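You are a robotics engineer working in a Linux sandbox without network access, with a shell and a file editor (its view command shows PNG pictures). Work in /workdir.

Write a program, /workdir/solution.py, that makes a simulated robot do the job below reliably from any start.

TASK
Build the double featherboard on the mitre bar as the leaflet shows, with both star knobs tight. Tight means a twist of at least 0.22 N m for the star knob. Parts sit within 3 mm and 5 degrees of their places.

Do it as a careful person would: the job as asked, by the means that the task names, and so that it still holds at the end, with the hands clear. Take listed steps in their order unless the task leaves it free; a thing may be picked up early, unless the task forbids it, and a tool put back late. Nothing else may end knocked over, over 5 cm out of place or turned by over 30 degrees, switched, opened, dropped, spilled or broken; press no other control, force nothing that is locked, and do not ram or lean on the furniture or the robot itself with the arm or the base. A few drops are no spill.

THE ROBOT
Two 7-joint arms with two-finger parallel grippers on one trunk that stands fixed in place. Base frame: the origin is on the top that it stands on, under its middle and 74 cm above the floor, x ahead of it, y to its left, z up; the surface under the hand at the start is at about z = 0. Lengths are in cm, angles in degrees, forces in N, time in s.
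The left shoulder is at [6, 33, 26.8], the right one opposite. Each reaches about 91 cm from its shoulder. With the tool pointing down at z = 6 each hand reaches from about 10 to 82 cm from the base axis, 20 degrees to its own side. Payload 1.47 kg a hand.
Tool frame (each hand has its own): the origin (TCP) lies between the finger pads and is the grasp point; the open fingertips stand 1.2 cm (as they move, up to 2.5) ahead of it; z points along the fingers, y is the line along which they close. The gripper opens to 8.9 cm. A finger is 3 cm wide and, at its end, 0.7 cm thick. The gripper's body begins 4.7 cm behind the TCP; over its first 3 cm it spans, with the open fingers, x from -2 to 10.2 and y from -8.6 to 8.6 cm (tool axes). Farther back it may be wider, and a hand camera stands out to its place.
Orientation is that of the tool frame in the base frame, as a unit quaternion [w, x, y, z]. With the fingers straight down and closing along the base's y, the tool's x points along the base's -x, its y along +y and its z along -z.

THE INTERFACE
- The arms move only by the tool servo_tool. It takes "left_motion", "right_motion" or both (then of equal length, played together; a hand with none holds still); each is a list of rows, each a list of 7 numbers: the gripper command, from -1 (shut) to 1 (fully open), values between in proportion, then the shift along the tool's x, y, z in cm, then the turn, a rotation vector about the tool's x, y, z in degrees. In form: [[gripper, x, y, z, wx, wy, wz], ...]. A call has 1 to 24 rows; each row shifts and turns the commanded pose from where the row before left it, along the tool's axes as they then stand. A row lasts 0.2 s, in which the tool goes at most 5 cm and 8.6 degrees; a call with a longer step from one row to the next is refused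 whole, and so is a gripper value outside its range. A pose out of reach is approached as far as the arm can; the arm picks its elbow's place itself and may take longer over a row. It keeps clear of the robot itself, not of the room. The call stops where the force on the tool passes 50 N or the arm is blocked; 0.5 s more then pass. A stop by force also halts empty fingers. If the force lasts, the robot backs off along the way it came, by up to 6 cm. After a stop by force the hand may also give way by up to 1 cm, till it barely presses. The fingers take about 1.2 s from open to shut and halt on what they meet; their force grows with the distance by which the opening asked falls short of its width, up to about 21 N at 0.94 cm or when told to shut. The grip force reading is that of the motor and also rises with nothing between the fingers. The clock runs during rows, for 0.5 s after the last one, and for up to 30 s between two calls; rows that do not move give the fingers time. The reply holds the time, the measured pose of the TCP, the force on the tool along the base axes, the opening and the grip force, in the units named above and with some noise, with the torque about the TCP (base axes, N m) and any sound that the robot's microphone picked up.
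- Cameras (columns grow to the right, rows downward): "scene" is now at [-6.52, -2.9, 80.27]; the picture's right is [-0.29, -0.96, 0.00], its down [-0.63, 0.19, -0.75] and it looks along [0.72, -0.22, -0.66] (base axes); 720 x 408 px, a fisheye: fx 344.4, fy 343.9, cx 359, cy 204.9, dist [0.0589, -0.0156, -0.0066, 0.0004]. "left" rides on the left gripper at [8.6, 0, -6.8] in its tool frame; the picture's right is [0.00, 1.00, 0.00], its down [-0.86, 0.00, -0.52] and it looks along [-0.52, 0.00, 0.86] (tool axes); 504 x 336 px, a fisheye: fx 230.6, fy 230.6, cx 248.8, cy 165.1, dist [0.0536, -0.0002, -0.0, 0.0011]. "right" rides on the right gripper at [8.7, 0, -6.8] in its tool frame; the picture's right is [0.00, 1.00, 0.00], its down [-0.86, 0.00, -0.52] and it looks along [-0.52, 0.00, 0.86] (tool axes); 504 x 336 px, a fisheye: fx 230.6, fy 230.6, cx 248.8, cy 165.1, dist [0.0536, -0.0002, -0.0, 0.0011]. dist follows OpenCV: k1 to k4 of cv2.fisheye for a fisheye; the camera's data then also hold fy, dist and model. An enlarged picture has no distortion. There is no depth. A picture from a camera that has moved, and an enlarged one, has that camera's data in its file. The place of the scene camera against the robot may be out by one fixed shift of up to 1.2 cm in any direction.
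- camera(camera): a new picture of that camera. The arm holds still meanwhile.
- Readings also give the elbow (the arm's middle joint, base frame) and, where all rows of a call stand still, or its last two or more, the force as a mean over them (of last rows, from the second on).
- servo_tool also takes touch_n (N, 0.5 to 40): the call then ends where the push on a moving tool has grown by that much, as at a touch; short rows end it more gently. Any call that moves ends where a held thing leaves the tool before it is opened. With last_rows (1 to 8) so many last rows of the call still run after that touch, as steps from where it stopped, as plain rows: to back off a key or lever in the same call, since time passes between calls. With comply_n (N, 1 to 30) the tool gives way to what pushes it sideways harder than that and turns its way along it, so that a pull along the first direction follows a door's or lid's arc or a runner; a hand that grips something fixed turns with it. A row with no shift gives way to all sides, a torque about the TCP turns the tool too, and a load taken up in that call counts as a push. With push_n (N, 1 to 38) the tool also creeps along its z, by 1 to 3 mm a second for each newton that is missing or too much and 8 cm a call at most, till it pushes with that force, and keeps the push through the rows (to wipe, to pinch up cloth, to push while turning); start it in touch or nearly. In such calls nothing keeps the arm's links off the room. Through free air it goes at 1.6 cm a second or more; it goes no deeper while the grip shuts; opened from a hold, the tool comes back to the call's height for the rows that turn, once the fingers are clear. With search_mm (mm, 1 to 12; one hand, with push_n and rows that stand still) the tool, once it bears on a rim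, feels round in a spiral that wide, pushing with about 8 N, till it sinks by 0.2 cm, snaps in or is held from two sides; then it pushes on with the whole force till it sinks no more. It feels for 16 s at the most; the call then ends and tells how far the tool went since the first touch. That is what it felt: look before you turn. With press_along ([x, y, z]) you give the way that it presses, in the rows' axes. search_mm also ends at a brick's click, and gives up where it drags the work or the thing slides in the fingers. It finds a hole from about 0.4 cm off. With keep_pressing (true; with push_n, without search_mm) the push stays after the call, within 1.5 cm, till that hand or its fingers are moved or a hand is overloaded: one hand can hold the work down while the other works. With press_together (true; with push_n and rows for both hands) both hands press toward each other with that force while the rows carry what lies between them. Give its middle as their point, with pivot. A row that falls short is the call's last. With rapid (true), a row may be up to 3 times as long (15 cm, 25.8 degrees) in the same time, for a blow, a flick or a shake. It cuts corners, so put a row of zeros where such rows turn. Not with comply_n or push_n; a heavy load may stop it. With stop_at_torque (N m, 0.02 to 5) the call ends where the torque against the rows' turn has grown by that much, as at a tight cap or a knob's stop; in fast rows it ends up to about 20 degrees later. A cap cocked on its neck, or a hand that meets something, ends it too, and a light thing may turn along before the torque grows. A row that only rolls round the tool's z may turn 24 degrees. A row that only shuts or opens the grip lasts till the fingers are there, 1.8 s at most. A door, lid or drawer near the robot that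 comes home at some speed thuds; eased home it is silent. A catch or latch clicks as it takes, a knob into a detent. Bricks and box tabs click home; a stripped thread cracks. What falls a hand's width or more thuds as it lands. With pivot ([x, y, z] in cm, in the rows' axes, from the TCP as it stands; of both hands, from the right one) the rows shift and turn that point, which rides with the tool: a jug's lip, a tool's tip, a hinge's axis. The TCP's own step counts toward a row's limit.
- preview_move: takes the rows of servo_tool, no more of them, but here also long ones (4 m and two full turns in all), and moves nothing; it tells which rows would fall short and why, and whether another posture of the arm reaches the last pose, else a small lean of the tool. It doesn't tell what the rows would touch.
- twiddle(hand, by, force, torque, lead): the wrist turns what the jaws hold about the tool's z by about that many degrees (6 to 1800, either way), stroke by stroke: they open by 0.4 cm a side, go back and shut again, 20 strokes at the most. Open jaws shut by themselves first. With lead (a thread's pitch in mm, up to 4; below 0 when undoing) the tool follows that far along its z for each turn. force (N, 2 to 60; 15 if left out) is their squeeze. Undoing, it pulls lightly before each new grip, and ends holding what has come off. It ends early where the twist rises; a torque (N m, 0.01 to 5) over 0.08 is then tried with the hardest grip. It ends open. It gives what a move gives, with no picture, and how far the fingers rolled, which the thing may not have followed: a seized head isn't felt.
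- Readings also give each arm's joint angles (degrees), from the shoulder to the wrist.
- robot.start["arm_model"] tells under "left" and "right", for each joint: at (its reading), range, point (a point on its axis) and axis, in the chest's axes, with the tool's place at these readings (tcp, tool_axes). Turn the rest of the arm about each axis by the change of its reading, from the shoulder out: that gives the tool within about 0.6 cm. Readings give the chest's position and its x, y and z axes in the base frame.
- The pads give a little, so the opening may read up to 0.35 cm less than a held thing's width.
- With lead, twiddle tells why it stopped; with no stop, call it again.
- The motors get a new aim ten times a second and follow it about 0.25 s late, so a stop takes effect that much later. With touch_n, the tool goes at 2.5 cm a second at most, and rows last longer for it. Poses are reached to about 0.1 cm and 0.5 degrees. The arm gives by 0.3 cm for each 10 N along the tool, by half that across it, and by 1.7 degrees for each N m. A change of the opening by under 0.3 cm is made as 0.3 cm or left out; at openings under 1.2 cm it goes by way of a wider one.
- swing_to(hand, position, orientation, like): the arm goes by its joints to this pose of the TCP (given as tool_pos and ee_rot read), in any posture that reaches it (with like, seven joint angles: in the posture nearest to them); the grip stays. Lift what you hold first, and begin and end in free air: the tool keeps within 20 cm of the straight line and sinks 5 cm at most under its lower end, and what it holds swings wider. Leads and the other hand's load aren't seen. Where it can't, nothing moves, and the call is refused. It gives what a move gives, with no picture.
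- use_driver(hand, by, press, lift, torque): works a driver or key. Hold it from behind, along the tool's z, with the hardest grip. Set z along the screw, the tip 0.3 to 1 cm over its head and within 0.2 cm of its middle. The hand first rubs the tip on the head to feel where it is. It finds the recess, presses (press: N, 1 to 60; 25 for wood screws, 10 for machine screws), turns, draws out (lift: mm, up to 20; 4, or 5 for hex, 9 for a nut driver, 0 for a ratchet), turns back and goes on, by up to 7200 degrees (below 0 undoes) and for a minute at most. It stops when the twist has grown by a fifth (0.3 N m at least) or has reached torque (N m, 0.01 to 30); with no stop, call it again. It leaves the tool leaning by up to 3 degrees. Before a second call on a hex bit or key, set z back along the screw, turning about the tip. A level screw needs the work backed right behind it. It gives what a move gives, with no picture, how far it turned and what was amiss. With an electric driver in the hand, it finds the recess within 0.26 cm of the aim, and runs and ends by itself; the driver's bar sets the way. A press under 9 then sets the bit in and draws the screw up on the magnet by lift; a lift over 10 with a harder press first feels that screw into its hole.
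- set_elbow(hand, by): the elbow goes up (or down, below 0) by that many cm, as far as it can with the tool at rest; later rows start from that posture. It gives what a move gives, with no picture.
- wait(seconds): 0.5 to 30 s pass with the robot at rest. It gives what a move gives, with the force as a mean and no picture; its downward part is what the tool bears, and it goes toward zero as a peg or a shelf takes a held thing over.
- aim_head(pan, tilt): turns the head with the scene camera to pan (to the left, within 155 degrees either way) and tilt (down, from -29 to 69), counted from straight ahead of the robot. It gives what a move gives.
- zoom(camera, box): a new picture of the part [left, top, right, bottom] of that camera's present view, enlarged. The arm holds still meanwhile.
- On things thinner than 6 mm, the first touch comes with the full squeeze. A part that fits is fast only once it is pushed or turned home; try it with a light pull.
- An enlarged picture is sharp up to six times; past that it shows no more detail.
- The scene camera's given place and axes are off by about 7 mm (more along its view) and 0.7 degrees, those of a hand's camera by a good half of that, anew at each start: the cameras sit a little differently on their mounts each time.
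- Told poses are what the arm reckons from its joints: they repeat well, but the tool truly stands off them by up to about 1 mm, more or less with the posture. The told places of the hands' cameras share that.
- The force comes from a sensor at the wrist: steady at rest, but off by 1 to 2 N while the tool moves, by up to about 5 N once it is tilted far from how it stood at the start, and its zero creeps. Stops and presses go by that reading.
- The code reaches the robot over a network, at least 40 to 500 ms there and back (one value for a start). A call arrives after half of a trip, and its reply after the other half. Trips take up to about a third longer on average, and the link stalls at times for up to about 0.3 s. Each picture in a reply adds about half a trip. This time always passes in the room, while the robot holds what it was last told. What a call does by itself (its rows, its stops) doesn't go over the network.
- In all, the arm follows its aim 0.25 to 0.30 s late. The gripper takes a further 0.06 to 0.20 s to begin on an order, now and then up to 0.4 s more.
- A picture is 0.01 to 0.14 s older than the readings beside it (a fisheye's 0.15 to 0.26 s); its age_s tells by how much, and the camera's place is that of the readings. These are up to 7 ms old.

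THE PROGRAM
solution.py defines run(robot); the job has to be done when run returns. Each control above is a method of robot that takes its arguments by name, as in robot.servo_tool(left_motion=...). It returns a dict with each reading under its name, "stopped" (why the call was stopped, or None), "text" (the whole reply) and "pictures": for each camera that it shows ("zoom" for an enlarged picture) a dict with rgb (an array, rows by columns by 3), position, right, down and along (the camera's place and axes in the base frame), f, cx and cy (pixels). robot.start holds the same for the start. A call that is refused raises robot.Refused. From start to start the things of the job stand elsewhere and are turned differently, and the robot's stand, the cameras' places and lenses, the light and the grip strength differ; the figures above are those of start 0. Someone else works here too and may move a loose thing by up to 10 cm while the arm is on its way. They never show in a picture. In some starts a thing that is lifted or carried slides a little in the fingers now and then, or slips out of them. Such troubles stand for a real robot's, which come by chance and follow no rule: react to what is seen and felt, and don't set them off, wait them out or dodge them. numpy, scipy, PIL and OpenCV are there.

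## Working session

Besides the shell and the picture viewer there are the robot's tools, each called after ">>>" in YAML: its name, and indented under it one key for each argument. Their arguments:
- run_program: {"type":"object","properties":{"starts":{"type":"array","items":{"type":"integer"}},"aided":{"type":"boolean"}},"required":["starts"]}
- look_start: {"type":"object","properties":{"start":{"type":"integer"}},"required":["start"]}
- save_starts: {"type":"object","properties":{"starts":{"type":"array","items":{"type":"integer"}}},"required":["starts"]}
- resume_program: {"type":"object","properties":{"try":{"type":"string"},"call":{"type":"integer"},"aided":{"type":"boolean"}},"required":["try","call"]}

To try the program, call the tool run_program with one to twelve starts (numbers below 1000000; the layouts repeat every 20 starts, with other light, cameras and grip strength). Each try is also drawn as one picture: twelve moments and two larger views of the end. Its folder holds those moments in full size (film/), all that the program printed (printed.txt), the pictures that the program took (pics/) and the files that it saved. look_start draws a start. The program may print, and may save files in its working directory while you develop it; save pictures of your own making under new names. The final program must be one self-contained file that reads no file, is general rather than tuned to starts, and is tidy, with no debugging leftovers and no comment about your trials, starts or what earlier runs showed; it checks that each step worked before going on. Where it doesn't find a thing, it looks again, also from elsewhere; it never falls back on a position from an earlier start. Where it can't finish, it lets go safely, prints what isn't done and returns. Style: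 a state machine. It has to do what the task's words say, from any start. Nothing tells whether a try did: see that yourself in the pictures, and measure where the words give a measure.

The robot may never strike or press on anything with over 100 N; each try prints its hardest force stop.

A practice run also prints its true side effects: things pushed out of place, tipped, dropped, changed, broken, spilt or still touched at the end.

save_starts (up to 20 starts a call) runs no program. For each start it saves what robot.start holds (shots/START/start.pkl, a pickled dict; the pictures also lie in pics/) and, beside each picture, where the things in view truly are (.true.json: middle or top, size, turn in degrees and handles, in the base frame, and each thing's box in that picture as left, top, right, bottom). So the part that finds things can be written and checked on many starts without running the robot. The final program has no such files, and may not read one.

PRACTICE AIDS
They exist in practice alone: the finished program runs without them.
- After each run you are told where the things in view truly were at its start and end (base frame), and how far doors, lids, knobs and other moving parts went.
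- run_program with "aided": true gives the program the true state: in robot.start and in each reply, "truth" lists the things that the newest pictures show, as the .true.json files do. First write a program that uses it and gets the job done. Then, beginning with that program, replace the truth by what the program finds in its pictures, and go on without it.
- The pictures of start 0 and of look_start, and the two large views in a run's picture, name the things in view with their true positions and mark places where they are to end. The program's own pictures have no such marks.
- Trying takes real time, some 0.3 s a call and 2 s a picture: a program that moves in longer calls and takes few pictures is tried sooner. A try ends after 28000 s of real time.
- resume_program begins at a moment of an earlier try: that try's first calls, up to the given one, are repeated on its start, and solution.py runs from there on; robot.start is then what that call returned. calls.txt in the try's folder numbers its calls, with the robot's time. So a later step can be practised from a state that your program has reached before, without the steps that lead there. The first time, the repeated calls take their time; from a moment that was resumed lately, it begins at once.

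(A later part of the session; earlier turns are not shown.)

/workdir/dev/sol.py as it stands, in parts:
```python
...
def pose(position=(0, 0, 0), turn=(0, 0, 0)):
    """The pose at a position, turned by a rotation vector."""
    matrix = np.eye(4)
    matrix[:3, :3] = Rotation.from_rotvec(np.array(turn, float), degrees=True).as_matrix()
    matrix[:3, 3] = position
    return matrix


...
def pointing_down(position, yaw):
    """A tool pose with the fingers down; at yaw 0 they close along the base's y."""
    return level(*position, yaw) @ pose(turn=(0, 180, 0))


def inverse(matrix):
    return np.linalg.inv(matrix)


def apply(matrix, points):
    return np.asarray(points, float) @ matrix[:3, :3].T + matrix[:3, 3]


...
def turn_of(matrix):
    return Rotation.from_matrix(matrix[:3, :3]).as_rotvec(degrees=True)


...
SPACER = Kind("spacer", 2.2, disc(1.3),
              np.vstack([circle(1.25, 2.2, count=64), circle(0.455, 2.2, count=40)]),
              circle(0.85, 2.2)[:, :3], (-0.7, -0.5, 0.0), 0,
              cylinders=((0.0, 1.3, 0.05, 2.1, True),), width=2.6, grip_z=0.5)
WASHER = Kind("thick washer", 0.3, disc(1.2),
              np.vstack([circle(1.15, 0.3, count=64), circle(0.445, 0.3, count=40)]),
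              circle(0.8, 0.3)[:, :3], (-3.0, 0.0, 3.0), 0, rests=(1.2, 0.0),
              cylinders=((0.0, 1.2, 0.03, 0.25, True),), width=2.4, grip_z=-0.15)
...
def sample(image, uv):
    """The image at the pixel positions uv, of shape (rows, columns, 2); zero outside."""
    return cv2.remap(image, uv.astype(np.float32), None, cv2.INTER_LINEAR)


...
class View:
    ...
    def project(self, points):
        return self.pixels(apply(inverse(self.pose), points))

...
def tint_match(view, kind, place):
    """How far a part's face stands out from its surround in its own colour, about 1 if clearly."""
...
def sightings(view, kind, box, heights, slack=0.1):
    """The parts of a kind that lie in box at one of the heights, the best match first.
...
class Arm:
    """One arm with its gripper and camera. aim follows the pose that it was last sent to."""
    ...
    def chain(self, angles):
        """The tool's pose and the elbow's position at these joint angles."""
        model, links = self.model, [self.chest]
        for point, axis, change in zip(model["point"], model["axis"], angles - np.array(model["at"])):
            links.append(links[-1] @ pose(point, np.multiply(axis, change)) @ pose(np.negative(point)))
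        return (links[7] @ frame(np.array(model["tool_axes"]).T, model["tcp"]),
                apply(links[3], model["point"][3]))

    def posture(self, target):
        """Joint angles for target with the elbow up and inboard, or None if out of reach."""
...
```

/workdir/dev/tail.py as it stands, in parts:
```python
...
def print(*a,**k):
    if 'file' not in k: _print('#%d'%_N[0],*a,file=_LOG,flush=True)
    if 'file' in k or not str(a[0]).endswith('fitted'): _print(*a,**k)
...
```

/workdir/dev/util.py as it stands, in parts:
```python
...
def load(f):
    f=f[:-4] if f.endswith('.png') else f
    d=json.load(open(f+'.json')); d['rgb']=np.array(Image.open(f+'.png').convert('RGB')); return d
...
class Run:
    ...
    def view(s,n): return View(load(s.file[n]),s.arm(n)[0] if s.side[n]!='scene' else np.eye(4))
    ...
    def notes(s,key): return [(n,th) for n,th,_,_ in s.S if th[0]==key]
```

View /workdir/pics/a.png

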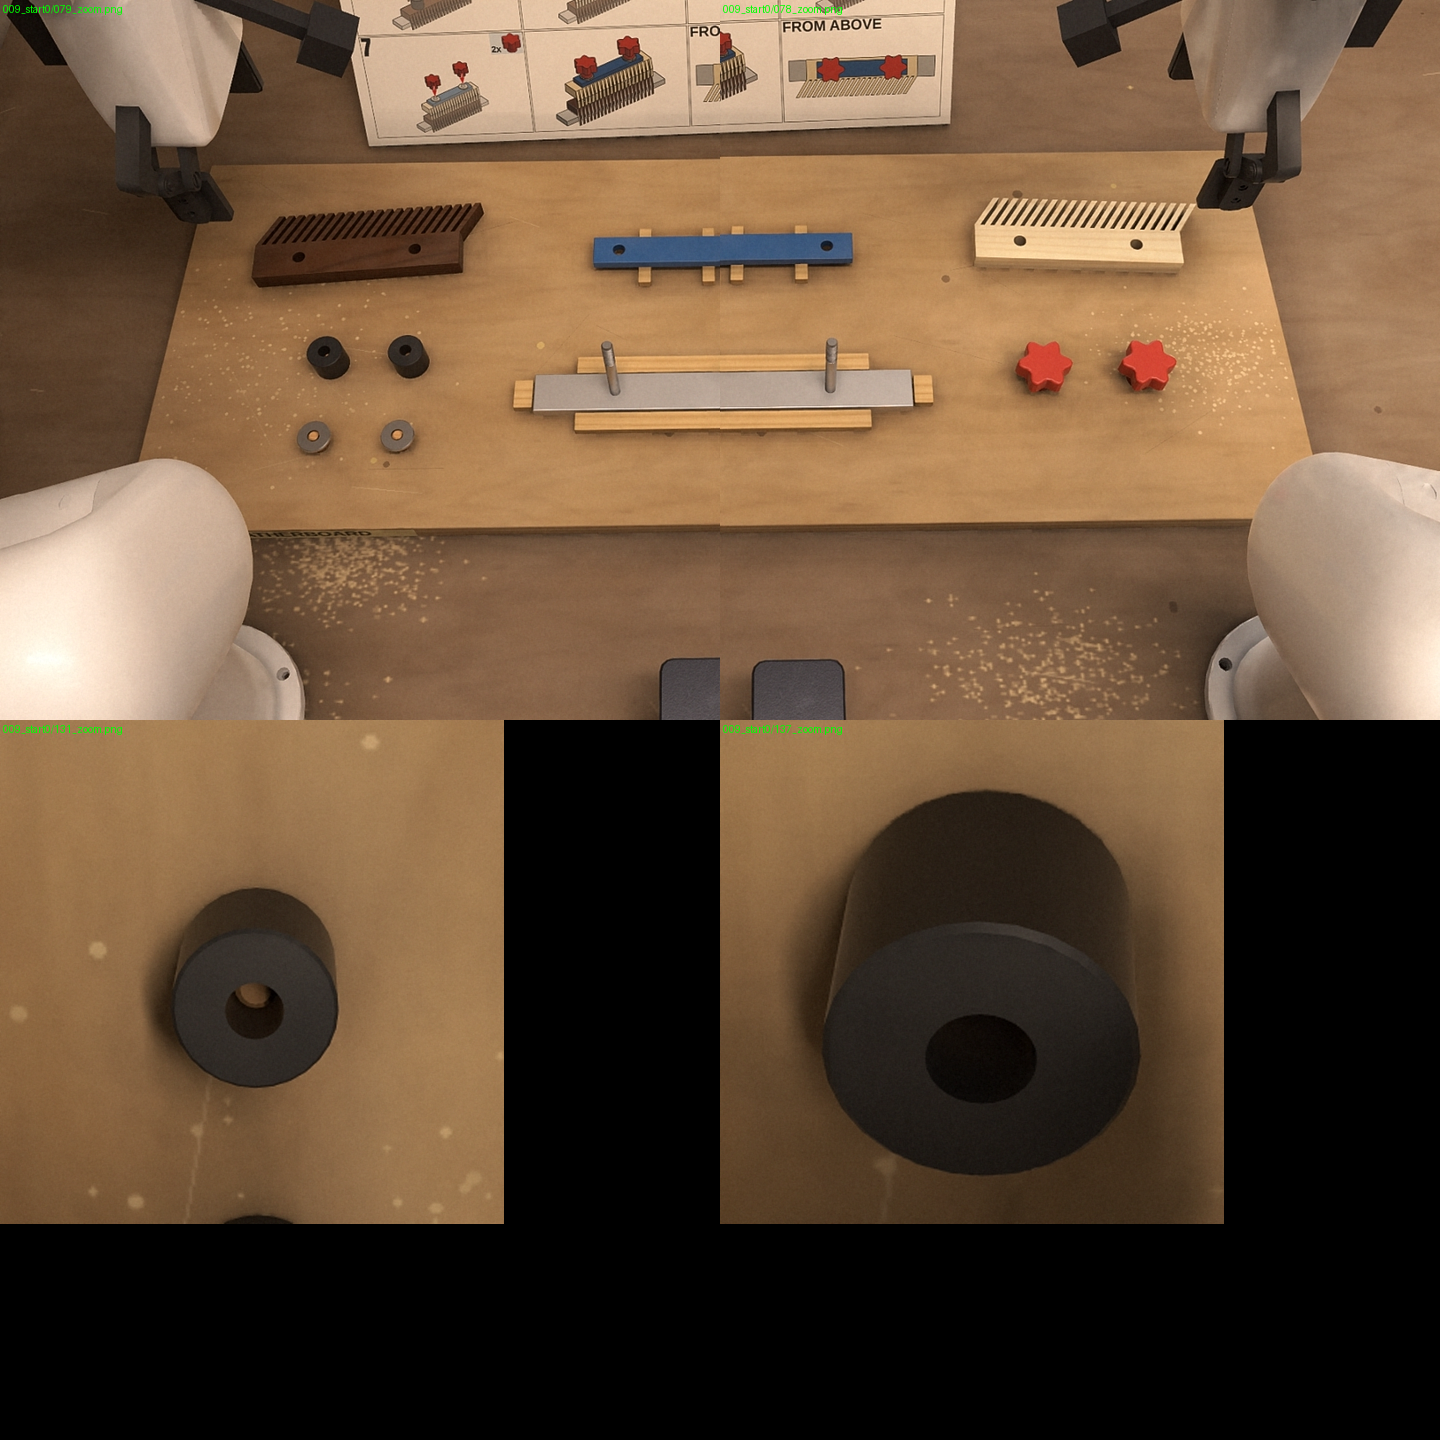

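```bash
cd /workdir/runs && for r in 010_start0 010_start14 010_start3; do echo == $r; cut -c1-200 $r/log.txt | head -75 | grep -v "studs\|star knob <\|comb <\|strap <"; done
```

```text
== 010_start0
  #30 calibrated <28.42 1.90 2.00|0.0 0.0 0.0> <0.45 0.16 -0.05|-0.3 0.2 -0.4> [0.84 0.76 0.89 0.90 0.93 0.79]
  #57 calibrated <28.36 1.99 2.00|0.0 0.0 0.1> <0.17 0.03 0.82|-0.2 0.3 -0.1> [0.87 0.92 0.86 0.91 0.87 0.89]
  #64 thick washer <40.39 -2.54 3.21|0.0 0.0 0.0> 0.50
  #64 spacer <31.35 22.00 1.98|0.0 0.0 0.0> 0.94
  #64 spacer <31.35 28.00 1.97|0.0 0.0 0.0> 0.92
  #64 spacer <24.51 21.76 2.00|0.0 0.0 0.0> 0.68
  #64 spacer <24.50 27.69 2.00|0.0 0.0 0.0> 0.65
  #64 thick washer <31.70 28.23 3.20|0.0 0.0 0.0> 0.85
  #64 thick washer <24.87 22.00 3.20|0.0 0.0 0.0> 0.85
  #64 thick washer <31.70 22.20 3.20|0.0 0.0 0.0> 0.85
  #64 thick washer <25.39 28.46 2.01|0.0 0.0 0.0> 0.82
  #80 free <40.43 26.85 1.98|-0.3 0.2 4.1> level <40.44 26.83 2.00|0.0 0.0 4.0> 0.96 0.95
  #86 held <-0.03 1.17 2.39|-0.0 -0.1 -90.4> <-0.16 1.22 2.42|-0.1 -0.2 -90.1> 0.93
  #91 held <-0.03 1.17 2.39|-0.0 -0.1 -90.4> <-0.04 1.23 2.40|-0.0 -0.2 -90.1> 0.92
  #93 entered 9.30 [-0.30 -0.70 -0.40] False
  #94 seated 0.58 [0.00 -0.20 0.40]
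  #99 verify <-0.06 0.05 -0.04|0.0 0.0 0.2> 0.82 1
#99 walnut comb fitted
  #115 free <31.41 21.91 1.95|-0.4 -0.1 0.0> level <31.40 21.90 2.00|0.0 0.0 -0.0> 0.94 0.77
  #121 held <-0.03 0.02 2.91|0.0 0.0 0.0> <-0.13 0.04 2.92|-0.2 0.4 -0.0> 0.89
  #126 held <-0.03 0.02 2.91|0.0 0.0 0.0> <-0.07 0.04 2.93|-0.2 0.2 0.0> 0.88
  #128 entered 9.27 [0.10 -0.60 0.00] False
  #129 seated -0.00 [-0.70 -0.30 0.60]
  #134 verify <0.04 0.04 -0.01|0.0 0.0 -0.2> 0.58 1
#134 spacer fitted
  #150 free <31.41 27.88 2.03|-0.3 -0.1 0.0> level <31.41 27.91 2.00|0.0 0.0 -0.0> 0.89 0.77
  #156 held <0.03 -0.04 2.98|0.0 0.0 0.0> <-0.04 0.04 2.98|-0.3 0.7 -0.0> 0.88
  #161 held <0.03 -0.04 2.98|0.0 0.0 0.0> <-0.06 0.05 2.97|-0.0 0.4 -0.0> 0.88
  #163 entered 9.26 [0.10 0.00 0.10] False
  #164 seated -0.02 [0.30 0.20 1.10]
  #169 verify <-0.01 -0.01 0.02|0.0 0.0 -0.3> 0.57 1
#169 spacer fitted
  #193 free <40.36 -22.03 1.93|0.0 -0.3 -2.9> level <40.36 -22.02 2.00|0.0 0.0 -2.8> 0.98 0.96
  #199 held <0.03 -1.21 2.37|-0.1 0.1 90.1> <-0.07 -1.26 2.43|0.0 -0.3 90.3> 0.97
  #204 held <0.03 -1.21 2.37|-0.1 0.1 90.1> <0.02 -1.26 2.38|-0.0 -0.3 90.3> 0.90
  #206 entered 9.38 [0.00 0.00 -0.60] False
  #207 seated -0.04 [-0.80 -0.60 4.80]
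  #212 verify <0.02 0.03 -0.09|0.0 0.0 -0.3> 0.86 1
#212 maple comb fitted
  #228 free <40.36 2.00 2.79|0.6 -0.1 0.1> level <40.35 2.00 2.80|0.0 0.0 -0.0> 0.96 0.94
  #234 held <-0.01 -0.03 2.63|0.1 -0.1 90.2> <-0.02 -0.05 2.67|0.4 0.0 90.3> 0.92
  #239 held <-0.01 -0.03 2.63|0.1 -0.1 90.2> <-0.01 -0.05 2.63|0.4 0.1 90.2> 0.88
  #241 entered 9.30 [-0.10 0.30 -0.50] False
  #242 seated 0.03 [-0.30 -0.30 0.80]
  #247 verify <0.00 -0.05 -0.04|0.0 0.0 0.2> 0.81 1
#247 clamp strap fitted
  #271 free <24.90 21.89 3.25|-0.6 1.3 0.0> level <24.93 21.91 3.20|0.0 0.0 0.0> 0.90 0.74
  #277 held <0.01 -0.02 2.38|0.0 0.0 0.0> <-0.12 0.05 2.43|0.6 0.4 0.0> 0.87
  #282 held <0.01 -0.02 2.38|0.0 0.0 0.0> <-0.02 0.05 2.39|0.6 0.1 0.0> 0.82
  #284 entered 9.35 [0.60 -0.60 -0.10] False
  #285 seated -0.02 [0.00 -0.10 0.80]
  #290 verify <-0.00 0.04 -0.08|0.0 0.0 -0.3> 0.71 1
== 010_start14
  #30 calibrated <28.55 -13.03 2.00|0.0 0.0 0.0> <0.11 0.17 -0.11|-0.1 0.1 0.2> [0.86 0.82 0.84 0.89 0.86 0.83]
  #57 calibrated <28.59 -12.95 2.00|0.0 0.0 -0.2> <0.18 -0.25 0.06|-0.7 -0.3 0.6> [0.86 0.91 0.84 0.87 0.86 0.86]
  #64 thick washer <40.72 -17.51 3.21|0.0 0.0 0.0> 0.51
  #64 spacer <31.75 13.15 1.98|0.0 0.0 0.0> 0.94
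  #64 spacer <31.73 7.14 1.98|0.0 0.0 0.0> 0.94
  #64 spacer <24.91 13.04 2.00|0.0 0.0 0.0> 0.70
  #64 spacer <24.88 7.08 2.00|0.0 0.0 0.0> 0.68
  #64 thick washer <32.14 13.21 3.20|0.0 0.0 0.0> 0.91
  #64 thick washer <32.77 7.26 1.99|0.0 0.0 0.0> 0.89
  #64 thick washer <25.79 13.37 2.00|0.0 0.0 0.0> 0.88
  #64 thick washer <25.77 7.24 2.00|0.0 0.0 0.0> 0.87
  #80 free <40.55 11.94 2.02|-0.3 -0.1 3.9> level <40.54 11.94 2.00|0.0 0.0 3.8> 0.95 0.95
  #86 held <-0.02 1.24 2.35|0.0 -0.0 -90.2> <-0.07 1.15 2.36|-0.1 -0.0 -90.1> 0.93
  #91 held <-0.02 1.24 2.35|0.0 -0.0 -90.2> <-0.03 1.16 2.37|0.1 -0.1 -90.1> 0.93
  #93 entered 9.28 [0.00 -0.10 -0.60] False
  #94 seated -0.02 [-0.30 0.20 0.30]
  #99 verify <0.10 0.04 -0.02|0.0 0.0 0.0> 0.84 1
#99 walnut comb fitted
  #115 free <31.54 7.00 2.03|0.0 0.2 0.0> level <31.56 7.01 2.00|0.0 0.0 -0.0> 0.93 0.90
  #121 held <-0.05 0.04 2.94|0.0 0.0 0.0> <0.01 -0.01 2.94|0.3 0.5 0.0> 0.89
  #126 held <-0.05 0.04 2.94|0.0 0.0 0.0> <-0.07 -0.02 2.96|0.1 0.5 -0.0> 0.87
#128 setback in insert: the spacer slipped out of the fingers
  #136 thick washer <30.33 -18.32 3.20|0.0 0.0 0.0> 0.57
  #136 thick washer <40.73 -17.52 3.21|0.0 0.0 0.0> 0.54
  #136 spacer <31.75 13.15 1.98|0.0 0.0 0.0> 0.94
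  #136 spacer <24.88 7.07 2.00|0.0 0.0 0.0> 0.70
  #136 spacer <24.80 12.96 2.00|0.0 0.0 0.0> 0.64
  #136 thick washer <32.13 13.21 3.20|0.0 0.0 0.0> 0.90
  #136 thick washer <25.79 13.38 2.00|0.0 0.0 0.0> 0.88
  #136 thick washer <25.77 7.24 2.00|0.0 0.0 0.0> 0.86
  #146 free <31.51 13.00 2.00|-0.4 0.2 0.0> level <31.52 13.01 2.00|0.0 0.0 0.0> 0.89 0.92
  #152 held <0.00 0.03 3.00|0.0 0.0 0.0> <0.03 -0.02 3.03|0.0 0.5 0.0> 0.88
  #157 held <0.00 0.03 3.00|0.0 0.0 0.0> <-0.01 -0.02 3.01|0.0 0.5 0.0> 0.86
  #159 entered 9.27 [-0.10 -0.10 -0.30] False
  #160 seated 2.26 [0.00 0.10 0.30]
  #165 verify <0.03 -0.08 0.03|0.0 0.0 0.0> 0.45 0
#165 spacer fitted
  #183 free <25.07 6.85 1.53|-0.3 0.1 0.0> level <25.05 6.81 2.00|0.0 0.0 0.0> 0.58 0.07
#183 setback in approach: the spacer does not lie as it seemed
  #191 spacer <31.16 -18.72 2.00|0.0 0.0 0.0> 0.53
  #191 thick washer <31.64 -18.92 3.20|0.0 0.0 0.0> 0.56
  #191 thick washer <40.73 -17.52 3.21|0.0 0.0 0.0> 0.51
  #191 spacer <24.87 7.08 2.00|0.0 0.0 0.0> 0.70
  #191 spacer <24.79 12.96 2.00|0.0 0.0 0.0> 0.62
  #191 thick washer <25.79 13.38 2.00|0.0 0.0 0.0> 0.87
  #191 thick washer <25.77 7.25 2.01|0.0 0.0 0.0> 0.86
#204 setback in approach: the spacer is no longer where it was
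  #211 spacer <31.17 -18.71 2.00|0.0 0.0 0.0> 0.54
  #211 thick washer <31.64 -18.92 3.20|0.0 0.0 0.0> 0.56
  #211 thick washer <40.72 -17.51 3.21|0.0 0.0 0.0> 0.51
== 010_start3
  #30 calibrated <28.53 6.94 2.00|0.0 0.0 -0.0> <0.28 0.21 -0.76|-0.4 0.4 -0.3> [0.85 0.76 0.85 0.88 0.89 0.82]
  #57 calibrated <28.53 6.92 2.00|0.0 0.0 -0.1> <0.72 -0.30 0.31|-0.1 0.0 0.4> [0.85 0.89 0.83 0.88 0.85 0.91]
  #64 thick washer <41.40 2.49 2.00|0.0 0.0 0.0> 0.53
  #64 spacer <31.55 26.90 1.99|0.0 0.0 0.0> 0.94
  #64 spacer <31.57 32.88 1.99|0.0 0.0 0.0> 0.93
  #64 spacer <24.72 32.51 1.99|0.0 0.0 0.0> 0.70
  #64 spacer <24.73 26.58 1.99|0.0 0.0 0.0> 0.65
  #64 thick washer <32.01 33.15 3.20|0.0 0.0 0.0> 0.84
  #64 thick washer <31.98 27.11 3.20|0.0 0.0 0.0> 0.84
  #64 thick washer <25.13 26.88 3.20|0.0 0.0 0.0> 0.83
  #64 thick washer <25.70 33.42 2.01|0.0 0.0 0.0> 0.83
  #80 free <40.53 31.91 1.98|-0.1 0.1 3.9> level <40.53 31.91 2.00|0.0 0.0 3.9> 0.96 0.95
  #86 held <0.00 1.17 2.36|0.0 0.1 -90.1> <-0.08 1.18 2.40|-0.0 0.1 -90.2> 0.94
  #91 held <0.00 1.17 2.36|0.0 0.1 -90.1> <-0.01 1.18 2.37|0.1 0.1 -90.2> 0.93
  #93 entered 9.22 [0.50 0.40 -0.50] False
  #94 seated -0.01 [0.20 0.50 0.90]
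  #99 verify <-0.06 0.05 -0.03|0.0 0.0 -0.1> 0.85 1
#99 walnut comb fitted
  #115 free <31.53 26.96 1.96|-0.3 0.1 0.0> level <31.53 26.95 2.00|0.0 0.0 0.0> 0.90 0.92
  #121 held <-0.03 0.03 2.95|0.0 0.0 0.0> <-0.06 0.01 2.98|0.1 0.5 0.0> 0.87
  #126 held <-0.03 0.03 2.95|0.0 0.0 0.0> <-0.04 -0.00 2.95|-0.0 0.5 -0.0> 0.87
  #128 entered 9.32 [0.20 0.40 -0.10] False
  #129 seated 0.01 [0.70 0.30 0.10]
  #134 verify <0.08 0.04 0.01|0.0 0.0 0.0> 0.58 0
#134 spacer fitted
  #150 free <31.53 32.98 1.96|-0.3 0.0 0.0> level <31.52 32.97 2.00|0.0 0.0 0.0> 0.86 0.92
  #156 held <0.01 0.01 2.90|0.0 0.0 0.0> <-0.01 0.00 2.92|0.2 0.5 -0.0> 0.90
  #161 held <0.01 0.01 2.90|0.0 0.0 0.0> <-0.01 0.00 2.92|0.2 0.5 -0.0> 0.88
  #163 entered 9.26 [0.60 0.60 -0.10] False
  #164 seated -0.05 [0.00 -0.10 0.90]
  #169 verify <0.04 -0.02 0.01|0.0 0.0 -0.0> 0.63 0
#169 spacer fitted
  #193 free <40.44 -17.09 1.86|-0.2 -0.2 -3.3> level <40.47 -17.07 2.00|0.0 0.0 -3.2> 0.96 0.88
  #199 held <-0.04 -1.15 2.35|-0.0 0.3 90.2> <-0.05 -1.24 2.46|-0.0 -0.1 89.9> 0.93
  #204 held <-0.04 -1.15 2.35|-0.0 0.3 90.2> <-0.06 -1.26 2.40|-0.6 -0.1 90.0> 0.90
  #206 entered 9.26 [0.10 0.30 -0.60] False
  #207 seated -0.03 [-0.30 -0.80 5.30]
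  #212 verify <0.02 0.08 -0.07|0.0 0.0 -0.0> 0.87 1
#212 maple comb fitted
  #236 free <40.52 6.94 2.83|-0.7 0.0 -0.1> level <40.53 6.95 2.80|0.0 0.0 -0.1> 0.97 0.96
  #242 held <-0.02 0.02 2.60|0.3 -0.1 -90.0> <-0.07 -0.01 2.62|-0.0 0.0 -90.2> 0.93
  #247 held <-0.02 0.02 2.60|0.3 -0.1 -90.0> <0.01 -0.01 2.61|0.2 -0.2 -90.2> 0.88
  #249 entered 9.23 [0.60 0.60 -0.40] False
  #250 seated -0.02 [0.20 0.50 0.80]
  #255 verify <0.07 -0.00 -0.01|0.0 0.0 -0.1> 0.83 1
#255 clamp strap fitted
  #271 free <25.03 26.97 3.17|-0.7 0.3 0.0> level <25.02 26.96 3.20|0.0 0.0 0.0> 0.87 0.92
#275 setback in grasp: the fingers did not close on the thick washer
  #283 thick washer <25.67 27.34 2.00|0.0 0.0 0.0> 0.85
  #283 thick washer <25.70 33.41 2.00|0.0 0.0 0.0> 0.83
  #293 free <25.02 26.96 3.16|-0.7 0.2 0.0> level <25.02 26.95 3.20|0.0 0.0 0.0> 0.93 0.92
#297 setback in grasp: the fingers did not close on the thick washer
  #305 thick washer <25.67 27.34 2.00|0.0 0.0 0.0> 0.85
  #305 thick washer <25.69 33.42 2.00|0.0 0.0 0.0> 0.84
  #315 free <25.01 26.94 3.23|-1.2 0.0 0.0> level <25.01 26.96 3.20|0.0 0.0 0.0> 0.96 0.92
#319 setback in grasp: the fingers did not close on the thick washer
```

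```bash
cd /workdir/runs && sed -n '90,96p' 010_start0/trace.txt | cut -c1-330; echo; sed -n '118,130p' 010_start14/trace.txt | cut -c1-330;  echo; sed -n '270,277p' 010_start3/trace.txt | cut -c1-330; sed -n '273,278p' 010_start0/trace.txt | cut -c1-330; grep -c SOUND 010*/trace.txt
```

```text
90 servo_tool left 155.4 [29.61, 1.88, 14.21] F [-0.2, -0.3, -0.6] T [0.03, -0.03, -0.01] w 5.61 e 25.91 j7 -56.6  
91 zoom {'camera': 'left', 'box': [129, 0, 340, 310]}
92 servo_tool left 157.4 [29.64, 1.91, 13.21] F [0.1, -0.3, -0.2] T [0.03, -0.02, -0.02] w 5.61 e 25.8 j7 -56.0  
93 servo_tool left 160.6 [29.64, 1.91, 11.7] F [-0.3, -0.7, -0.4] T [0.05, -0.04, 0.0] w 5.61 e 25.81 j7 -54.4  
94 servo_tool left 164.7 [29.72, 1.83, 5.91] F [0.0, -0.2, 0.4] T [0.12, -0.03, -0.02] w 5.61 e 23.5 j7 -54.3 stopped in row 17 (left hand): the force on the tool changed by as much as was asked; the commanded pose now lies on the row's line, as far along as the tool go 
95 servo_tool left 166.0 [29.63, 1.92, 5.91] F [0.1, -0.7, 0.4] T [0.1, 0.01, -0.01] w 6.85 e 23.69 j7 -54.0  
96 servo_tool left 168.3 [29.71, 1.88, 15.56] F [0.0, -0.4, -0.2] T [0.05, -0.01, -0.02] w 6.85 e 26.49 j7 -55.8  

118 servo_tool left 235.6 [31.56, 6.91, 4.93] F [-0.3, 0.0, 0.2] T [0.01, -0.04, 0.0] w 4.23 e 30.1 j7 -99.7  
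119 servo_tool left 237.4 [31.53, 6.95, 4.94] F [-0.4, -0.2, 0.1] T [0.02, -0.05, 0.01] w 2.48 e 30.09 j7 -100.1  
120 servo_tool left 238.9 [31.53, 6.95, 4.94] F [-0.3, -0.2, -0.1] T [0.03, -0.03, 0.0] w 2.48 e 30.09 j7 -100.1  
121 zoom {'camera': 'left', 'box': [208, 177, 285, 261]}
122 servo_tool left 241.9 [31.57, 7.0, 6.42] F [-0.4, 0.0, -0.4] T [-0.01, -0.05, 0.01] w 2.48 e 27.79 j7 -112.6  
123 servo_tool left 244.2 [31.56, 7.0, 14.68] F [-0.1, -0.5, -0.7] T [0.08, -0.02, 0.01] w 2.48 e 26.8 j7 -124.8  
124 servo_tool left 248.0 [28.55, -17.55, 14.57] F [0.3, 0.1, -0.3] T [-0.02, 0.05, 0.01] w 2.48 e 13.11 j7 -49.4  
125 servo_tool left 249.4 [28.54, -17.52, 14.68] F [0.1, 0.0, -0.1] T [0.0, 0.01, 0.01] w 2.48 e 13.11 j7 -49.4  
126 zoom {'camera': 'left', 'box': [207, 174, 287, 258]}
127 servo_tool left 252.2 [28.53, -17.69, 13.72] F [0.2, 0.0, -0.4] T [0.0, 0.03, 0.01] w 2.48 e 12.6 j7 -49.5  
128 servo_tool left 255.6 [28.51, -17.57, 12.34] F [0.0, 0.0, 0.0] T [0.04, 0.0, 0.01] w 2.4 e 12.3 j7 -50.3  
129 servo_tool left 257.3 [28.51, -17.57, 12.34] F [0.0, -0.2, 0.2] T [0.03, 0.01, 0.0] w 3.64 e 12.3 j7 -50.3  
130 servo_tool left 259.8 [28.56, -17.56, 20.04] F [0.0, -0.2, -0.1] T [0.03, 0.0, -0.01] w 3.64 e 14.4 j7 -47.0  

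270 servo_tool left 373.5 [25.05, 26.98, 8.96] F [0.6, 0.1, -0.3] T [-0.02, 0.08, -0.01] w 4.01 e 28.48 j7 -123.5  
271 zoom {'camera': 'left', 'box': [218, 151, 268, 195]}
272 servo_tool left 374.7 [25.05, 26.97, 8.96] F [0.5, 0.2, -0.2] T [-0.03, 0.06, 0.0] w 4.01 e 28.47 j7 -123.5  
273 servo_tool left 376.2 [25.04, 26.97, 6.48] F [0.4, 0.7, 0.0] T [-0.11, 0.06, -0.01] w 4.01 e 31.6 j7 -117.8  
274 servo_tool left 377.5 [25.02, 26.99, 6.06] F [0.3, 0.4, 0.3] T [-0.07, 0.03, 0.0] w 4.01 e 31.59 j7 -117.8  
275 servo_tool left 378.9 [25.03, 26.99, 6.06] F [0.3, 0.5, 0.3] T [-0.08, 0.03, -0.01] w 0.0 e 31.59 j7 -117.8  
276 servo_tool left 380.2 [25.03, 26.99, 6.06] F [0.2, 0.4, 0.3] T [-0.06, 0.02, 0.0] w 1.19 e 31.59 j7 -117.8  
277 servo_tool left 383.4 [25.07, 27.01, 20.47] F [0.8, 0.2, -0.2] T [-0.04, 0.11, -0.02] w 1.19 e 31.02 j7 -117.1  
273 servo_tool left 398.3 [24.9, 21.93, 6.46] F [0.4, -0.7, 0.2] T [0.1, 0.04, -0.02] w 4.0 e 31.31 j7 -141.6  
274 servo_tool left 399.6 [24.93, 21.92, 5.58] F [0.3, -0.5, -0.1] T [0.08, 0.02, -0.02] w 4.0 e 31.81 j7 -140.0  
275 servo_tool left 401.1 [24.93, 21.93, 5.58] F [0.2, -0.3, 0.3] T [0.05, 0.0, -0.01] w 2.33 e 31.81 j7 -140.0  
276 servo_tool left 402.2 [24.92, 21.93, 5.58] F [0.2, -0.4, 0.3] T [0.06, 0.0, -0.02] w 2.33 e 31.81 j7 -140.0  
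277 zoom {'camera': 'left', 'box': [204, 183, 271, 238]}
278 servo_tool left 404.2 [24.93, 21.87, 7.0] F [0.4, -0.7, -0.3] T [0.1, 0.03, -0.02] w 2.33 e 32.31 j7 -139.5  
010_start0/trace.txt:0
010_start14/trace.txt:0
010_start3/trace.txt:0
```

```bash
cd /workdir && cat > dev/t_reach.py <<'EOF'
from util import *
st=pickle.load(open('/workdir/shots/3/start.pkl','rb'))
class R: start=st
a=Arm(R,'left')
print(a.model['range'])
for p in [(25,27,6.06),(25,27,5.5),(25,33,5.5),(25,22,5.5),(25,28,5.5),(25,33,4.5),(20,33,4.5),(20,28,4.5),(18,20,4.5)]:
    for yaw in (90,135,45):
        t=pointing_down(p,yaw); q=a.posture(t)
        print(p,yaw,None if q is None else (q.round(1),a.chain(q)[1].round(1)))
EOF
cd dev; python3 t_reach.py; cat > /workdir/solution.py <<'EOF'
import numpy as np
def run(robot):
    print(robot.start['text'])
    print(robot.preview_move(left_motion=[[0,0,0,0.6,0,0,0]])['text'])
    r=robot.servo_tool(left_motion=[[0,0,0,0.2,0,0,0]]*3); print(r['text'])
EOF
```

```text
[[-175.0, 175.0], [-116.0, 118.0], [-175.0, 175.0], [-3.0, 181.0], [-175.0, 175.0], [-95.0, 178.0], [-175.0, 175.0]]
(25, 27, 6.06) 90 None
(25, 27, 6.06) 135 None
(25, 27, 6.06) 45 None
(25, 27, 5.5) 90 None
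(25, 27, 5.5) 135 None
(25, 27, 5.5) 45 None
(25, 33, 5.5) 90 None
(25, 33, 5.5) 135 None
(25, 33, 5.5) 45 None
(25, 22, 5.5) 90 (array([ -20.3,  -58.5,   68.6,  173. ,   64.9,   61.3, -102.9]), array([-14.8,  20.1,  43.7]))
(25, 22, 5.5) 135 (array([-20.3, -58.5,  68.6, 173. ,  64.9,  61.3, -57.9]), array([-14.8,  20.1,  43.7]))
(25, 22, 5.5) 45 (array([ -20.3,  -58.6,   68.6,  173. ,   64.9,   61.3, -147.9]), array([-14.8,  20.1,  43.7]))
(25, 28, 5.5) 90 None
(25, 28, 5.5) 135 None
(25, 28, 5.5) 45 None
(25, 33, 4.5) 90 None
(25, 33, 4.5) 135 None
(25, 33, 4.5) 45 None
(20, 33, 4.5) 90 None
(20, 33, 4.5) 135 None
(20, 33, 4.5) 45 None
(20, 28, 4.5) 90 None
(20, 28, 4.5) 135 None
(20, 28, 4.5) 45 None
(18, 20, 4.5) 90 None
(18, 20, 4.5) 135 None
(18, 20, 4.5) 45 None
```

>>> resume_program:
  try: "runs/010_start3"
  call: 274

```text
start 3: the program ran to its end; ended at 379 s after 2 calls; force stops 0; side effects: none; picture: runs/011_start3/film.png
truly, at the start (base frame, cm): walnut comb middle [41.8, 31.3, 2.8], turned -86.0 degrees; maple comb middle [41.7, -17.9, 2.8], turned -93.0 degrees; clamp strap middle [40.5, 7.0, 3.2], turned -90.0 degrees; spacer middle [31.5, 27.0, 3.1], turned -90.0 degrees; thick washer middle [25.0, 27.0, 3.3], turned -90.0 degrees; spacer middle [31.5, 33.0, 3.1], turned -90.0 degrees; thick washer middle [25.0, 33.0, 3.3], turned -90.0 degrees; star knob middle [29.5, -13.0, 3.4], turned -90.0 degrees; star knob middle [29.5, -20.5, 3.4], turned -90.0 degrees; featherboard leaflet middle [62.8, 8.5, 13.3], turned -90.0 degrees; featherboard kit board middle [34.5, 7.0, 1.8], turned -90.0 degrees; mitre bar middle [28.5, 7.0, 6.1], turned -90.0 degrees
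truly, at the end (base frame, cm): walnut comb middle [29.7, 6.2, 3.7], turned -90.0 degrees; maple comb middle [29.7, 6.3, 7.5], turned -90.0 degrees; clamp strap middle [28.6, 7.0, 8.7], turned -90.0 degrees; spacer middle [28.6, 2.5, 5.6], turned -62.0 degrees; thick washer middle [25.0, 27.0, 3.3], turned -90.0 degrees; spacer middle [28.6, 11.5, 5.6], turned -62.0 degrees; thick washer middle [25.0, 33.0, 3.3], turned -90.0 degrees; star knob middle [29.5, -13.0, 3.4], turned -90.0 degrees; star knob middle [29.5, -20.5, 3.4], turned -90.0 degrees; mitre bar middle [28.5, 7.0, 6.1], turned -90.0 degrees; featherboard kit board middle [34.5, 7.0, 1.8], turned -90.0 degrees; featherboard leaflet middle [62.8, 8.5, 13.3], turned -90.0 degrees
t: 377.5
left_tool_pos: [25.01, 26.98, 6.07]
left_ee_rot: [0.0, -0.499, 0.867, 0.001]
left_ft_force: [0.3, 0.4, 0.3]
left_wrist_torque: [-0.07, 0.03, 0.0]
left_gripper_width: 4.01
left_finger_force: 0.1
left_joint angles: [2.8, -42.8, 24.7, 180.9, 25.0, 42.1, -117.8]
left_elbow: [-10.52, 31.6, 51.48]
left hand out of reach, approached as far as the arm can: row 3 (row 3: the arm would meet the robot's body; short by 0.3 cm and 0.0 degrees)
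right_tool_pos: [35.54, -20.05, 23.94]
right_ee_rot: [0.001, 0.707, 0.707, 0.001]
right_ft_force: [0.2, 0.2, 0.1]
right_wrist_torque: [-0.02, 0.02, 0.02]
right_gripper_width: 8.87
right_finger_force: 0.1
right_joint angles: [-15.1, -35.9, 32.6, 141.9, 19.6, 70.5, -84.5]
right_elbow: [-6.42, -26.7, 53.1]
left joints allow a turn about the tool's z of: [60.0, 0.0]
chest position: [0.01, 0.01, 26.81]
chest axes: [[1.0, 0.0, 0.0], [0.0, 1.0, 0.0], [0.0, 0.0, 1.0]]
head pan, tilt: [0.0, 62.0]
left hand would fall short: row 1 (row 1: the arm would meet the robot's body; short by 0.6 cm and 0.0 degrees; another posture of the arm reaches the last pose)
t: 378.8
left_tool_pos: [25.02, 26.98, 6.07]
left_ee_rot: [0.0, -0.499, 0.867, 0.001]
left_ft_force: [0.3, 0.5, 0.3]
left_wrist_torque: [-0.08, 0.03, -0.01]
left_gripper_width: 4.39
left_finger_force: 0.0
left_joint angles: [2.8, -42.8, 24.7, 180.9, 25.0, 42.0, -117.8]
left_elbow: [-10.52, 31.6, 51.48]
right_tool_pos: [35.53, -20.05, 23.94]
right_ee_rot: [0.001, 0.707, 0.707, 0.001]
right_ft_force: [0.1, 0.2, 0.0]
right_wrist_torque: [-0.03, 0.01, 0.02]
right_gripper_width: 8.87
right_finger_force: 0.1
right_joint angles: [-15.1, -35.9, 32.6, 141.9, 19.6, 70.5, -84.5]
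right_elbow: [-6.42, -26.7, 53.1]
left joints allow a turn about the tool's z of: [60.0, 0.0]
chest position: [0.01, 0.01, 26.81]
chest axes: [[1.0, 0.0, 0.0], [0.0, 1.0, 0.0], [0.0, 0.0, 1.0]]
head pan, tilt: [0.0, 62.0]
```

```bash
cd /workdir && cat > dev/t_reach.py <<'EOF'
from util import *
st=pickle.load(open('/workdir/shots/3/start.pkl','rb'))
class R: start=st
a=Arm(R,'left')
m=a.model
# zero config
links=[a.chest]
for point,axis,ch in zip(m['point'],m['axis'],-np.array(m['at'])):
    print(apply(links[-1],point).round(1),(links[-1][:3,:3]@axis).round(2)); links.append(links[-1]@pose(point,np.multiply(axis,ch))@pose(np.negative(point)))
print(a.chain(np.zeros(7))[0].round(2))
def ik(t,q3,q0):
    def f(q):
        tool,e=a.chain(q); return np.r_[tool[:3,3]-t[:3,3],turn_of(inverse(tool)@t),q[2]-q3]
    r=least_squares(f,q0); return r.x,np.abs(r.fun).max()
for p in [(25,27,5.5),(25,33,5.5),(25,33,4.5),(25,22,5.5)]:
    print(p)
    for sgn in (1,-1):
        q=np.array([2.8,-42.8,24.7,180,25,42,-117.8])
        for q3 in np.arange(0,121,15)*sgn:
            q,e=ik(pointing_down(p,90),q3,q); print('  ',q.round(0),round(e,2),a.chain(q)[1].round(0))
EOF
cd dev; python3 t_reach.py
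```

```text
[ 6.  33.  26.8] [ 0.  0. -1.]
[ 6.  33.  26.8] [-0.  1.  0.]
[ 6.  33.  56.1] [-0. -0. -1.]
[11.3 33.  56.1] [0. 1. 0.]
[ 3.5 33.  90.4] [ 0.  0. -1.]
[ 3.5 33.  90.4] [0. 1. 0.]
[ -4.1  33.  100.1] [ 0.  0. -1.]
[[ -1.    -0.    -0.    -4.09]
 [  0.    -1.    -0.    33.  ]
 [ -0.    -0.     1.   115.04]
 [  0.     0.     0.     1.  ]]
(25, 27, 5.5)
   [ 18. -39.  -0. 182.  -0.  37. -72.] 0.0 [-8. 37. 53.]
   [  9. -40.  15. 182.  16.  38. -82.] 0.0 [-9. 34. 53.]
   [ -0. -42.  30. 181.  31.  41. -91.] 0.0 [-10.  30.  52.]
   [ -10.  -46.   45.  180.   45.   47. -100.] 0.0 [-12.  26.  50.]
   [ -22.  -56.   60.  178.   59.   57. -110.] 0.0 [-14.  20.  45.]
   [ -34.  -82.   75.  176.   74.   83. -120.] 0.0 [-15.  13.  32.]
   [ -43. -145.   90.  175.   98.  145. -124.] 0.0 [-3. 18.  3.]
   [ -34. -165.  105.  177.  115.  164. -114.] 0.0 [ 4. 25. -2.]
   [ -23. -169.  120.  179.  126.  168. -106.] 0.0 [ 5. 28. -2.]
   [ 18. -39.  -0. 182.  -0.  37. -72.] 0.0 [-8. 37. 53.]
   [ 26. -40. -15. 182. -16.  38. -63.] 0.0 [-7. 41. 53.]
   [ 35. -42. -30. 181. -31.  41. -54.] 0.0 [-6. 45. 52.]
   [ 46. -46. -45. 180. -45.  47. -45.] 0.0 [-4. 49. 50.]
   [ 57. -56. -60. 178. -59.  57. -35.] 0.0 [-3. 55. 45.]
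   [ 69. -82. -75. 176. -74.  83. -25.] 0.0 [ 1. 62. 32.]
   [  78. -145.  -90.  175.  -98.  145.  -21.] 0.0 [ 8. 50.  3.]
   [  69. -165. -105.  177. -115.  164.  -31.] 0.0 [ 9. 41. -2.]
   [  58. -169. -120.  179. -126.  168.  -39.] 0.0 [ 8. 38. -2.]
(25, 33, 5.5)
   [  0. -44.  -0. 184.  -0.  40. -90.] 0.0 [-10.  33.  52.]
   [ -8. -44.  15. 184.  16.  40. -99.] 0.0 [-10.  29.  51.]
   [ -16.  -46.   30.  183.   31.   44. -108.] 0.0 [-10.  25.  50.]
   [ -26.  -50.   45.  181.   46.   50. -118.] 0.0 [-10.  21.  48.]
   [ -37.  -61.   60.  180.   60.   61. -127.] 0.0 [-11.  15.  43.]
   [ -49.  -85.   75.  177.   75.   86. -137.] 0.0 [-9.  8. 31.]
   [ -57. -140.   90.  176.   94.  140. -141.] 0.0 [ 0. 14.  4.]
   [ -49. -162.  105.  178.  110.  162. -133.] 0.0 [ 5. 24. -2.]
   [ -37. -167.  120.  180.  121.  167. -126.] 0.0 [ 6. 27. -2.]
   [  0. -44.  -0. 184.  -0.  40. -90.] 0.0 [-10.  33.  52.]
   [  8. -44. -15. 184. -16.  40. -81.] 0.0 [-10.  37.  51.]
   [ 17. -46. -30. 183. -31.  44. -71.] 0.0 [-10.  41.  50.]
   [ 26. -50. -45. 181. -46.  50. -62.] 0.0 [-10.  45.  48.]
   [ 37. -61. -60. 180. -60.  61. -53.] 0.0 [-11.  51.  43.]
   [ 49. -85. -75. 177. -75.  86. -43.] 0.0 [-9. 58. 31.]
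   [  57. -140.  -90.  176.  -94.  140.  -39.] 0.0 [ 0. 52.  4.]
   [  49. -162. -105.  178. -110.  162.  -47.] 0.0 [ 5. 42. -2.]
   [  37. -167. -120.  180. -121.  167.  -54.] 0.0 [ 6. 39. -2.]
(25, 33, 4.5)
   [  0. -40.  -0. 185.  -0.  35. -90.] 0.0 [-9. 33. 53.]
   [ -7. -40.  15. 184.  16.  36. -99.] 0.0 [-9. 30. 52.]
   [ -16.  -42.   30.  183.   32.   39. -108.] 0.0 [-9. 26. 52.]
   [ -25.  -46.   45.  182.   46.   44. -117.] 0.0 [-9. 22. 50.]
   [ -36.  -55.   60.  180.   60.   54. -126.] 0.0 [-9. 16. 46.]
   [ -47.  -76.   75.  178.   75.   76. -135.] 0.0 [-10.   9.  35.]
   [ -53. -122.   90.  177.   92.  122. -140.] 0.0 [-5. 10. 11.]
   [ -47. -151.  105.  179.  108.  150. -134.] 0.0 [ 1. 20.  1.]
   [ -36. -159.  120.  180.  120.  159. -126.] 0.0 [ 2. 25. -2.]
   [  0. -40.  -0. 185.  -0.  35. -90.] 0.0 [-9. 33. 53.]
   [  8. -40. -15. 184. -16.  36. -81.] 0.0 [-9. 36. 52.]
   [ 16. -42. -30. 183. -32.  39. -72.] 0.0 [-9. 40. 52.]
   [ 25. -46. -45. 182. -46.  44. -63.] 0.0 [-9. 44. 50.]
   [ 36. -55. -60. 180. -60.  54. -54.] 0.0 [-9. 50. 46.]
   [ 47. -76. -75. 178. -75.  76. -45.] 0.0 [-10.  57.  35.]
   [  53. -122.  -90.  177.  -92.  122.  -40.] 0.0 [-5. 56. 11.]
   [  47. -151. -105.  179. -108.  150.  -46.] 0.0 [ 1. 46.  1.]
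   [  36. -159. -120.  180. -120.  159.  -54.] 0.0 [ 2. 41. -2.]
(25, 22, 5.5)
   [ 30. -32.   0. 178.  -0.  33. -60.] 0.0 [-4. 39. 54.]
   [ 20. -32.  15. 178.  14.  34. -69.] 0.0 [-5. 36. 54.]
   [ 10. -34.  30. 177.  28.  37. -78.] 0.0 [-7. 33. 54.]
   [ -1. -39.  45. 176.  42.  41. -87.] 0.0 [-9. 29. 52.]
   [-13. -48.  60. 174.  56.  51. -97.] 0.0 [-12.  24.  48.]
   [ -26.  -73.   75.  172.   73.   75. -108.] 0.0 [-17.  16.  37.]
   [ -38. -160.   90.  172.  110.  158. -106.] 0.0 [ 1. 23. -1.]
   [ -28. -170.  105.  175.  129.  168.  -94.] 0.0 [ 5. 27. -2.]
   [ -16. -173.  120.  176.  140.  170.  -86.] 0.0 [ 6. 28. -3.]
   [ 30. -32.   0. 178.  -0.  33. -60.] 0.0 [-4. 39. 54.]
   [ 40. -32. -15. 178. -14.  34. -51.] 0.0 [-2. 41. 54.]
   [ 50. -34. -30. 177. -28.  37. -42.] 0.0 [-0. 45. 54.]
   [ 61. -39. -45. 176. -42.  41. -33.] 0.0 [ 2. 48. 52.]
   [ 73. -48. -60. 174. -56.  51. -23.] 0.0 [ 5. 53. 48.]
   [ 86. -73. -75. 172. -73.  75. -12.] 0.0 [ 9. 61. 37.]
   [  98. -160.  -90.  172. -110.  158.  -14.] 0.0 [13. 42. -1.]
   [  88. -170. -105.  175. -129.  168.  -26.] 0.0 [11. 37. -2.]
   [  76. -173. -120.  176. -140.  170.  -34.] 0.0 [10. 35. -3.]
```

```bash
cd /workdir
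cat > dev/t_tint.py <<'EOF'
from util import *
for name in ['009_start0','010_start14','010_start3']:
    r=Run(name)
    for n in r.file:
        if n==64:
            v=r.view(n); y0={'009_start0':2,'010_start14':-13,'010_start3':7}[name]
            for k in (SPACER,WASHER):
                for s in sightings(v,k,(13,y0-3,52,y0+45),[2+x for x in k.rests],0.3):
                    f=np.median(sample(v.smooth,v.project(apply(s.place,k.face))[None])[0],0); b=np.median(sample(v.smooth,v.project(apply(s.place,k.surround))[None])[0],0)
                    print(name,k.name,s.place[:3,3],round(s.match,2),round(tint_match(v,k,s.place),2),f-b)
    for n,th in r.notes('free'):
        pl=th[3]
        if pl[0,3]<33:
            k=SPACER if pl[0,3]>28 else WASHER
            for m in (n-5,n):
                if m not in r.file: continue
                v=r.view(m)
                f=np.median(sample(v.smooth,v.project(apply(pl,k.face))[None])[0],0); b=np.median(sample(v.smooth,v.project(apply(pl,k.surround))[None])[0],0)
                print('  hand',m,k.name,round(tint_match(v,k,pl),2),f-b)
EOF
cd dev; python3 t_tint.py
```

```text
009_start0 spacer [29.828 22.955  1.833] 0.94 1.03 [-0.927 -0.761 -0.476]
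009_start0 spacer [29.761 28.992  1.758] 0.92 1.13 [-1.011 -0.847 -0.551]
009_start0 spacer [22.923 22.573  1.988] 0.69 0.32 [-0.334 -0.181  0.076]
009_start0 spacer [22.779 28.575  1.92 ] 0.68 0.39 [-0.377 -0.245 -0.003]
009_start0 thick washer [30.013 29.167  3.166] 0.85 1.39 [-1.007 -0.824 -0.545]
009_start0 thick washer [23.285 22.82   3.155] 0.85 1.2 [-0.33  -0.185  0.083]
009_start0 thick washer [30.087 23.128  3.188] 0.84 1.36 [-0.907 -0.734 -0.468]
009_start0 thick washer [23.648 29.255  2.081] 0.83 1.13 [-0.361 -0.222  0.012]
  hand 108 spacer 0.97 [-0.877 -0.717 -0.451]
  hand 113 spacer 0.74 [-0.132 -0.043  0.123]
  hand 141 spacer 0.96 [-0.873 -0.7   -0.43 ]
  hand 146 spacer 0.87 [-0.151 -0.055  0.096]
010_start14 spacer [31.658 12.661  1.979] 0.95 1.21 [-1.084 -0.905 -0.589]
010_start14 spacer [31.714  6.609  1.962] 0.94 1.12 [-1.002 -0.842 -0.542]
010_start14 spacer [24.802  6.477  2.012] 0.68 0.45 [-0.44  -0.289 -0.012]
010_start14 spacer [24.755 12.408  1.926] 0.66 0.6 [-0.563 -0.417 -0.148]
010_start14 thick washer [32.042 12.74   3.181] 0.91 1.44 [-1.08  -0.901 -0.58 ]
010_start14 thick washer [32.112  6.639  3.169] 0.89 1.34 [-0.994 -0.831 -0.537]
010_start14 thick washer [25.634 12.808  2.057] 0.88 1.2 [-0.561 -0.418 -0.143]
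010_start14 thick washer [25.673  6.639  2.077] 0.87 1.24 [-0.437 -0.291 -0.008]
  hand 110 spacer 1.08 [-0.969 -0.799 -0.519]
  hand 115 spacer 1.34 [-0.552 -0.423 -0.209]
  hand 141 spacer 1.15 [-1.039 -0.857 -0.556]
  hand 146 spacer 1.47 [1.746 1.783 1.857]
  hand 178 thick washer 0.82 [-0.414 -0.288 -0.088]
  hand 183 thick washer 0.05 [-0.278 -0.181 -0.006]
  hand 264 thick washer 1.26 [-0.47  -0.328 -0.054]
  hand 269 thick washer -0.08 [-0.492 -0.4   -0.181]
010_start3 spacer [31.94  27.747  1.922] 0.94 0.94 [-0.853 -0.684 -0.428]
010_start3 spacer [31.93  33.662  1.981] 0.93 1.06 [-0.948 -0.789 -0.524]
010_start3 spacer [25.148 33.355  1.893] 0.7 0.32 [-0.323 -0.197  0.003]
010_start3 spacer [25.134 27.412  1.965] 0.65 0.31 [-0.317 -0.174  0.064]
010_start3 thick washer [33.004 34.511  2.009] 0.84 1.26 [-0.938 -0.794 -0.512]
010_start3 thick washer [32.976 28.419  2.001] 0.84 1.23 [-0.855 -0.697 -0.442]
010_start3 thick washer [26.057 28.147  2.013] 0.84 1.1 [-0.292 -0.148  0.093]
010_start3 thick washer [26.057 34.199  2.044] 0.83 0.99 [-0.313 -0.188  0.028]
  hand 110 spacer 0.92 [-0.834 -0.677 -0.428]
  hand 115 spacer 0.83 [-0.105 -0.023  0.091]
  hand 145 spacer 0.93 [-0.845 -0.679 -0.427]
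  hand 150 spacer 0.97 [-0.15  -0.055  0.068]
  hand 266 thick washer 1.16 [-0.2   -0.051  0.184]
  hand 271 thick washer 0.99 [-0.189 -0.073  0.125]
  hand 288 thick washer 1.21 [-0.103  0.054  0.302]
  hand 293 thick washer 1.01 [-0.214 -0.102  0.107]
  hand 310 thick washer 1.22 [-0.104  0.055  0.31 ]
  hand 315 thick washer 0.99 [-0.24  -0.127  0.074]
  hand 332 thick washer 1.19 [-0.15   0.002  0.253]
  hand 337 thick washer 0.98 [-0.228 -0.111  0.097]
  hand 354 thick washer 1.2 [-0.141  0.016  0.266]
  hand 359 thick washer 1.0 [-0.228 -0.114  0.095]
  hand 376 thick washer 1.19 [-0.146  0.016  0.264]
  hand 381 thick washer 0.99 [-0.236 -0.12   0.088]
  hand 398 thick washer 1.21 [-0.101  0.055  0.311]
  hand 403 thick washer 1.01 [-0.233 -0.109  0.106]
  hand 420 thick washer 1.19 [-0.144  0.014  0.26 ]
  hand 425 thick washer 0.99 [-0.216 -0.094  0.121]
  hand 442 thick washer 1.19 [-0.14   0.018  0.269]
  hand 447 thick washer 0.98 [-0.236 -0.115  0.094]
```

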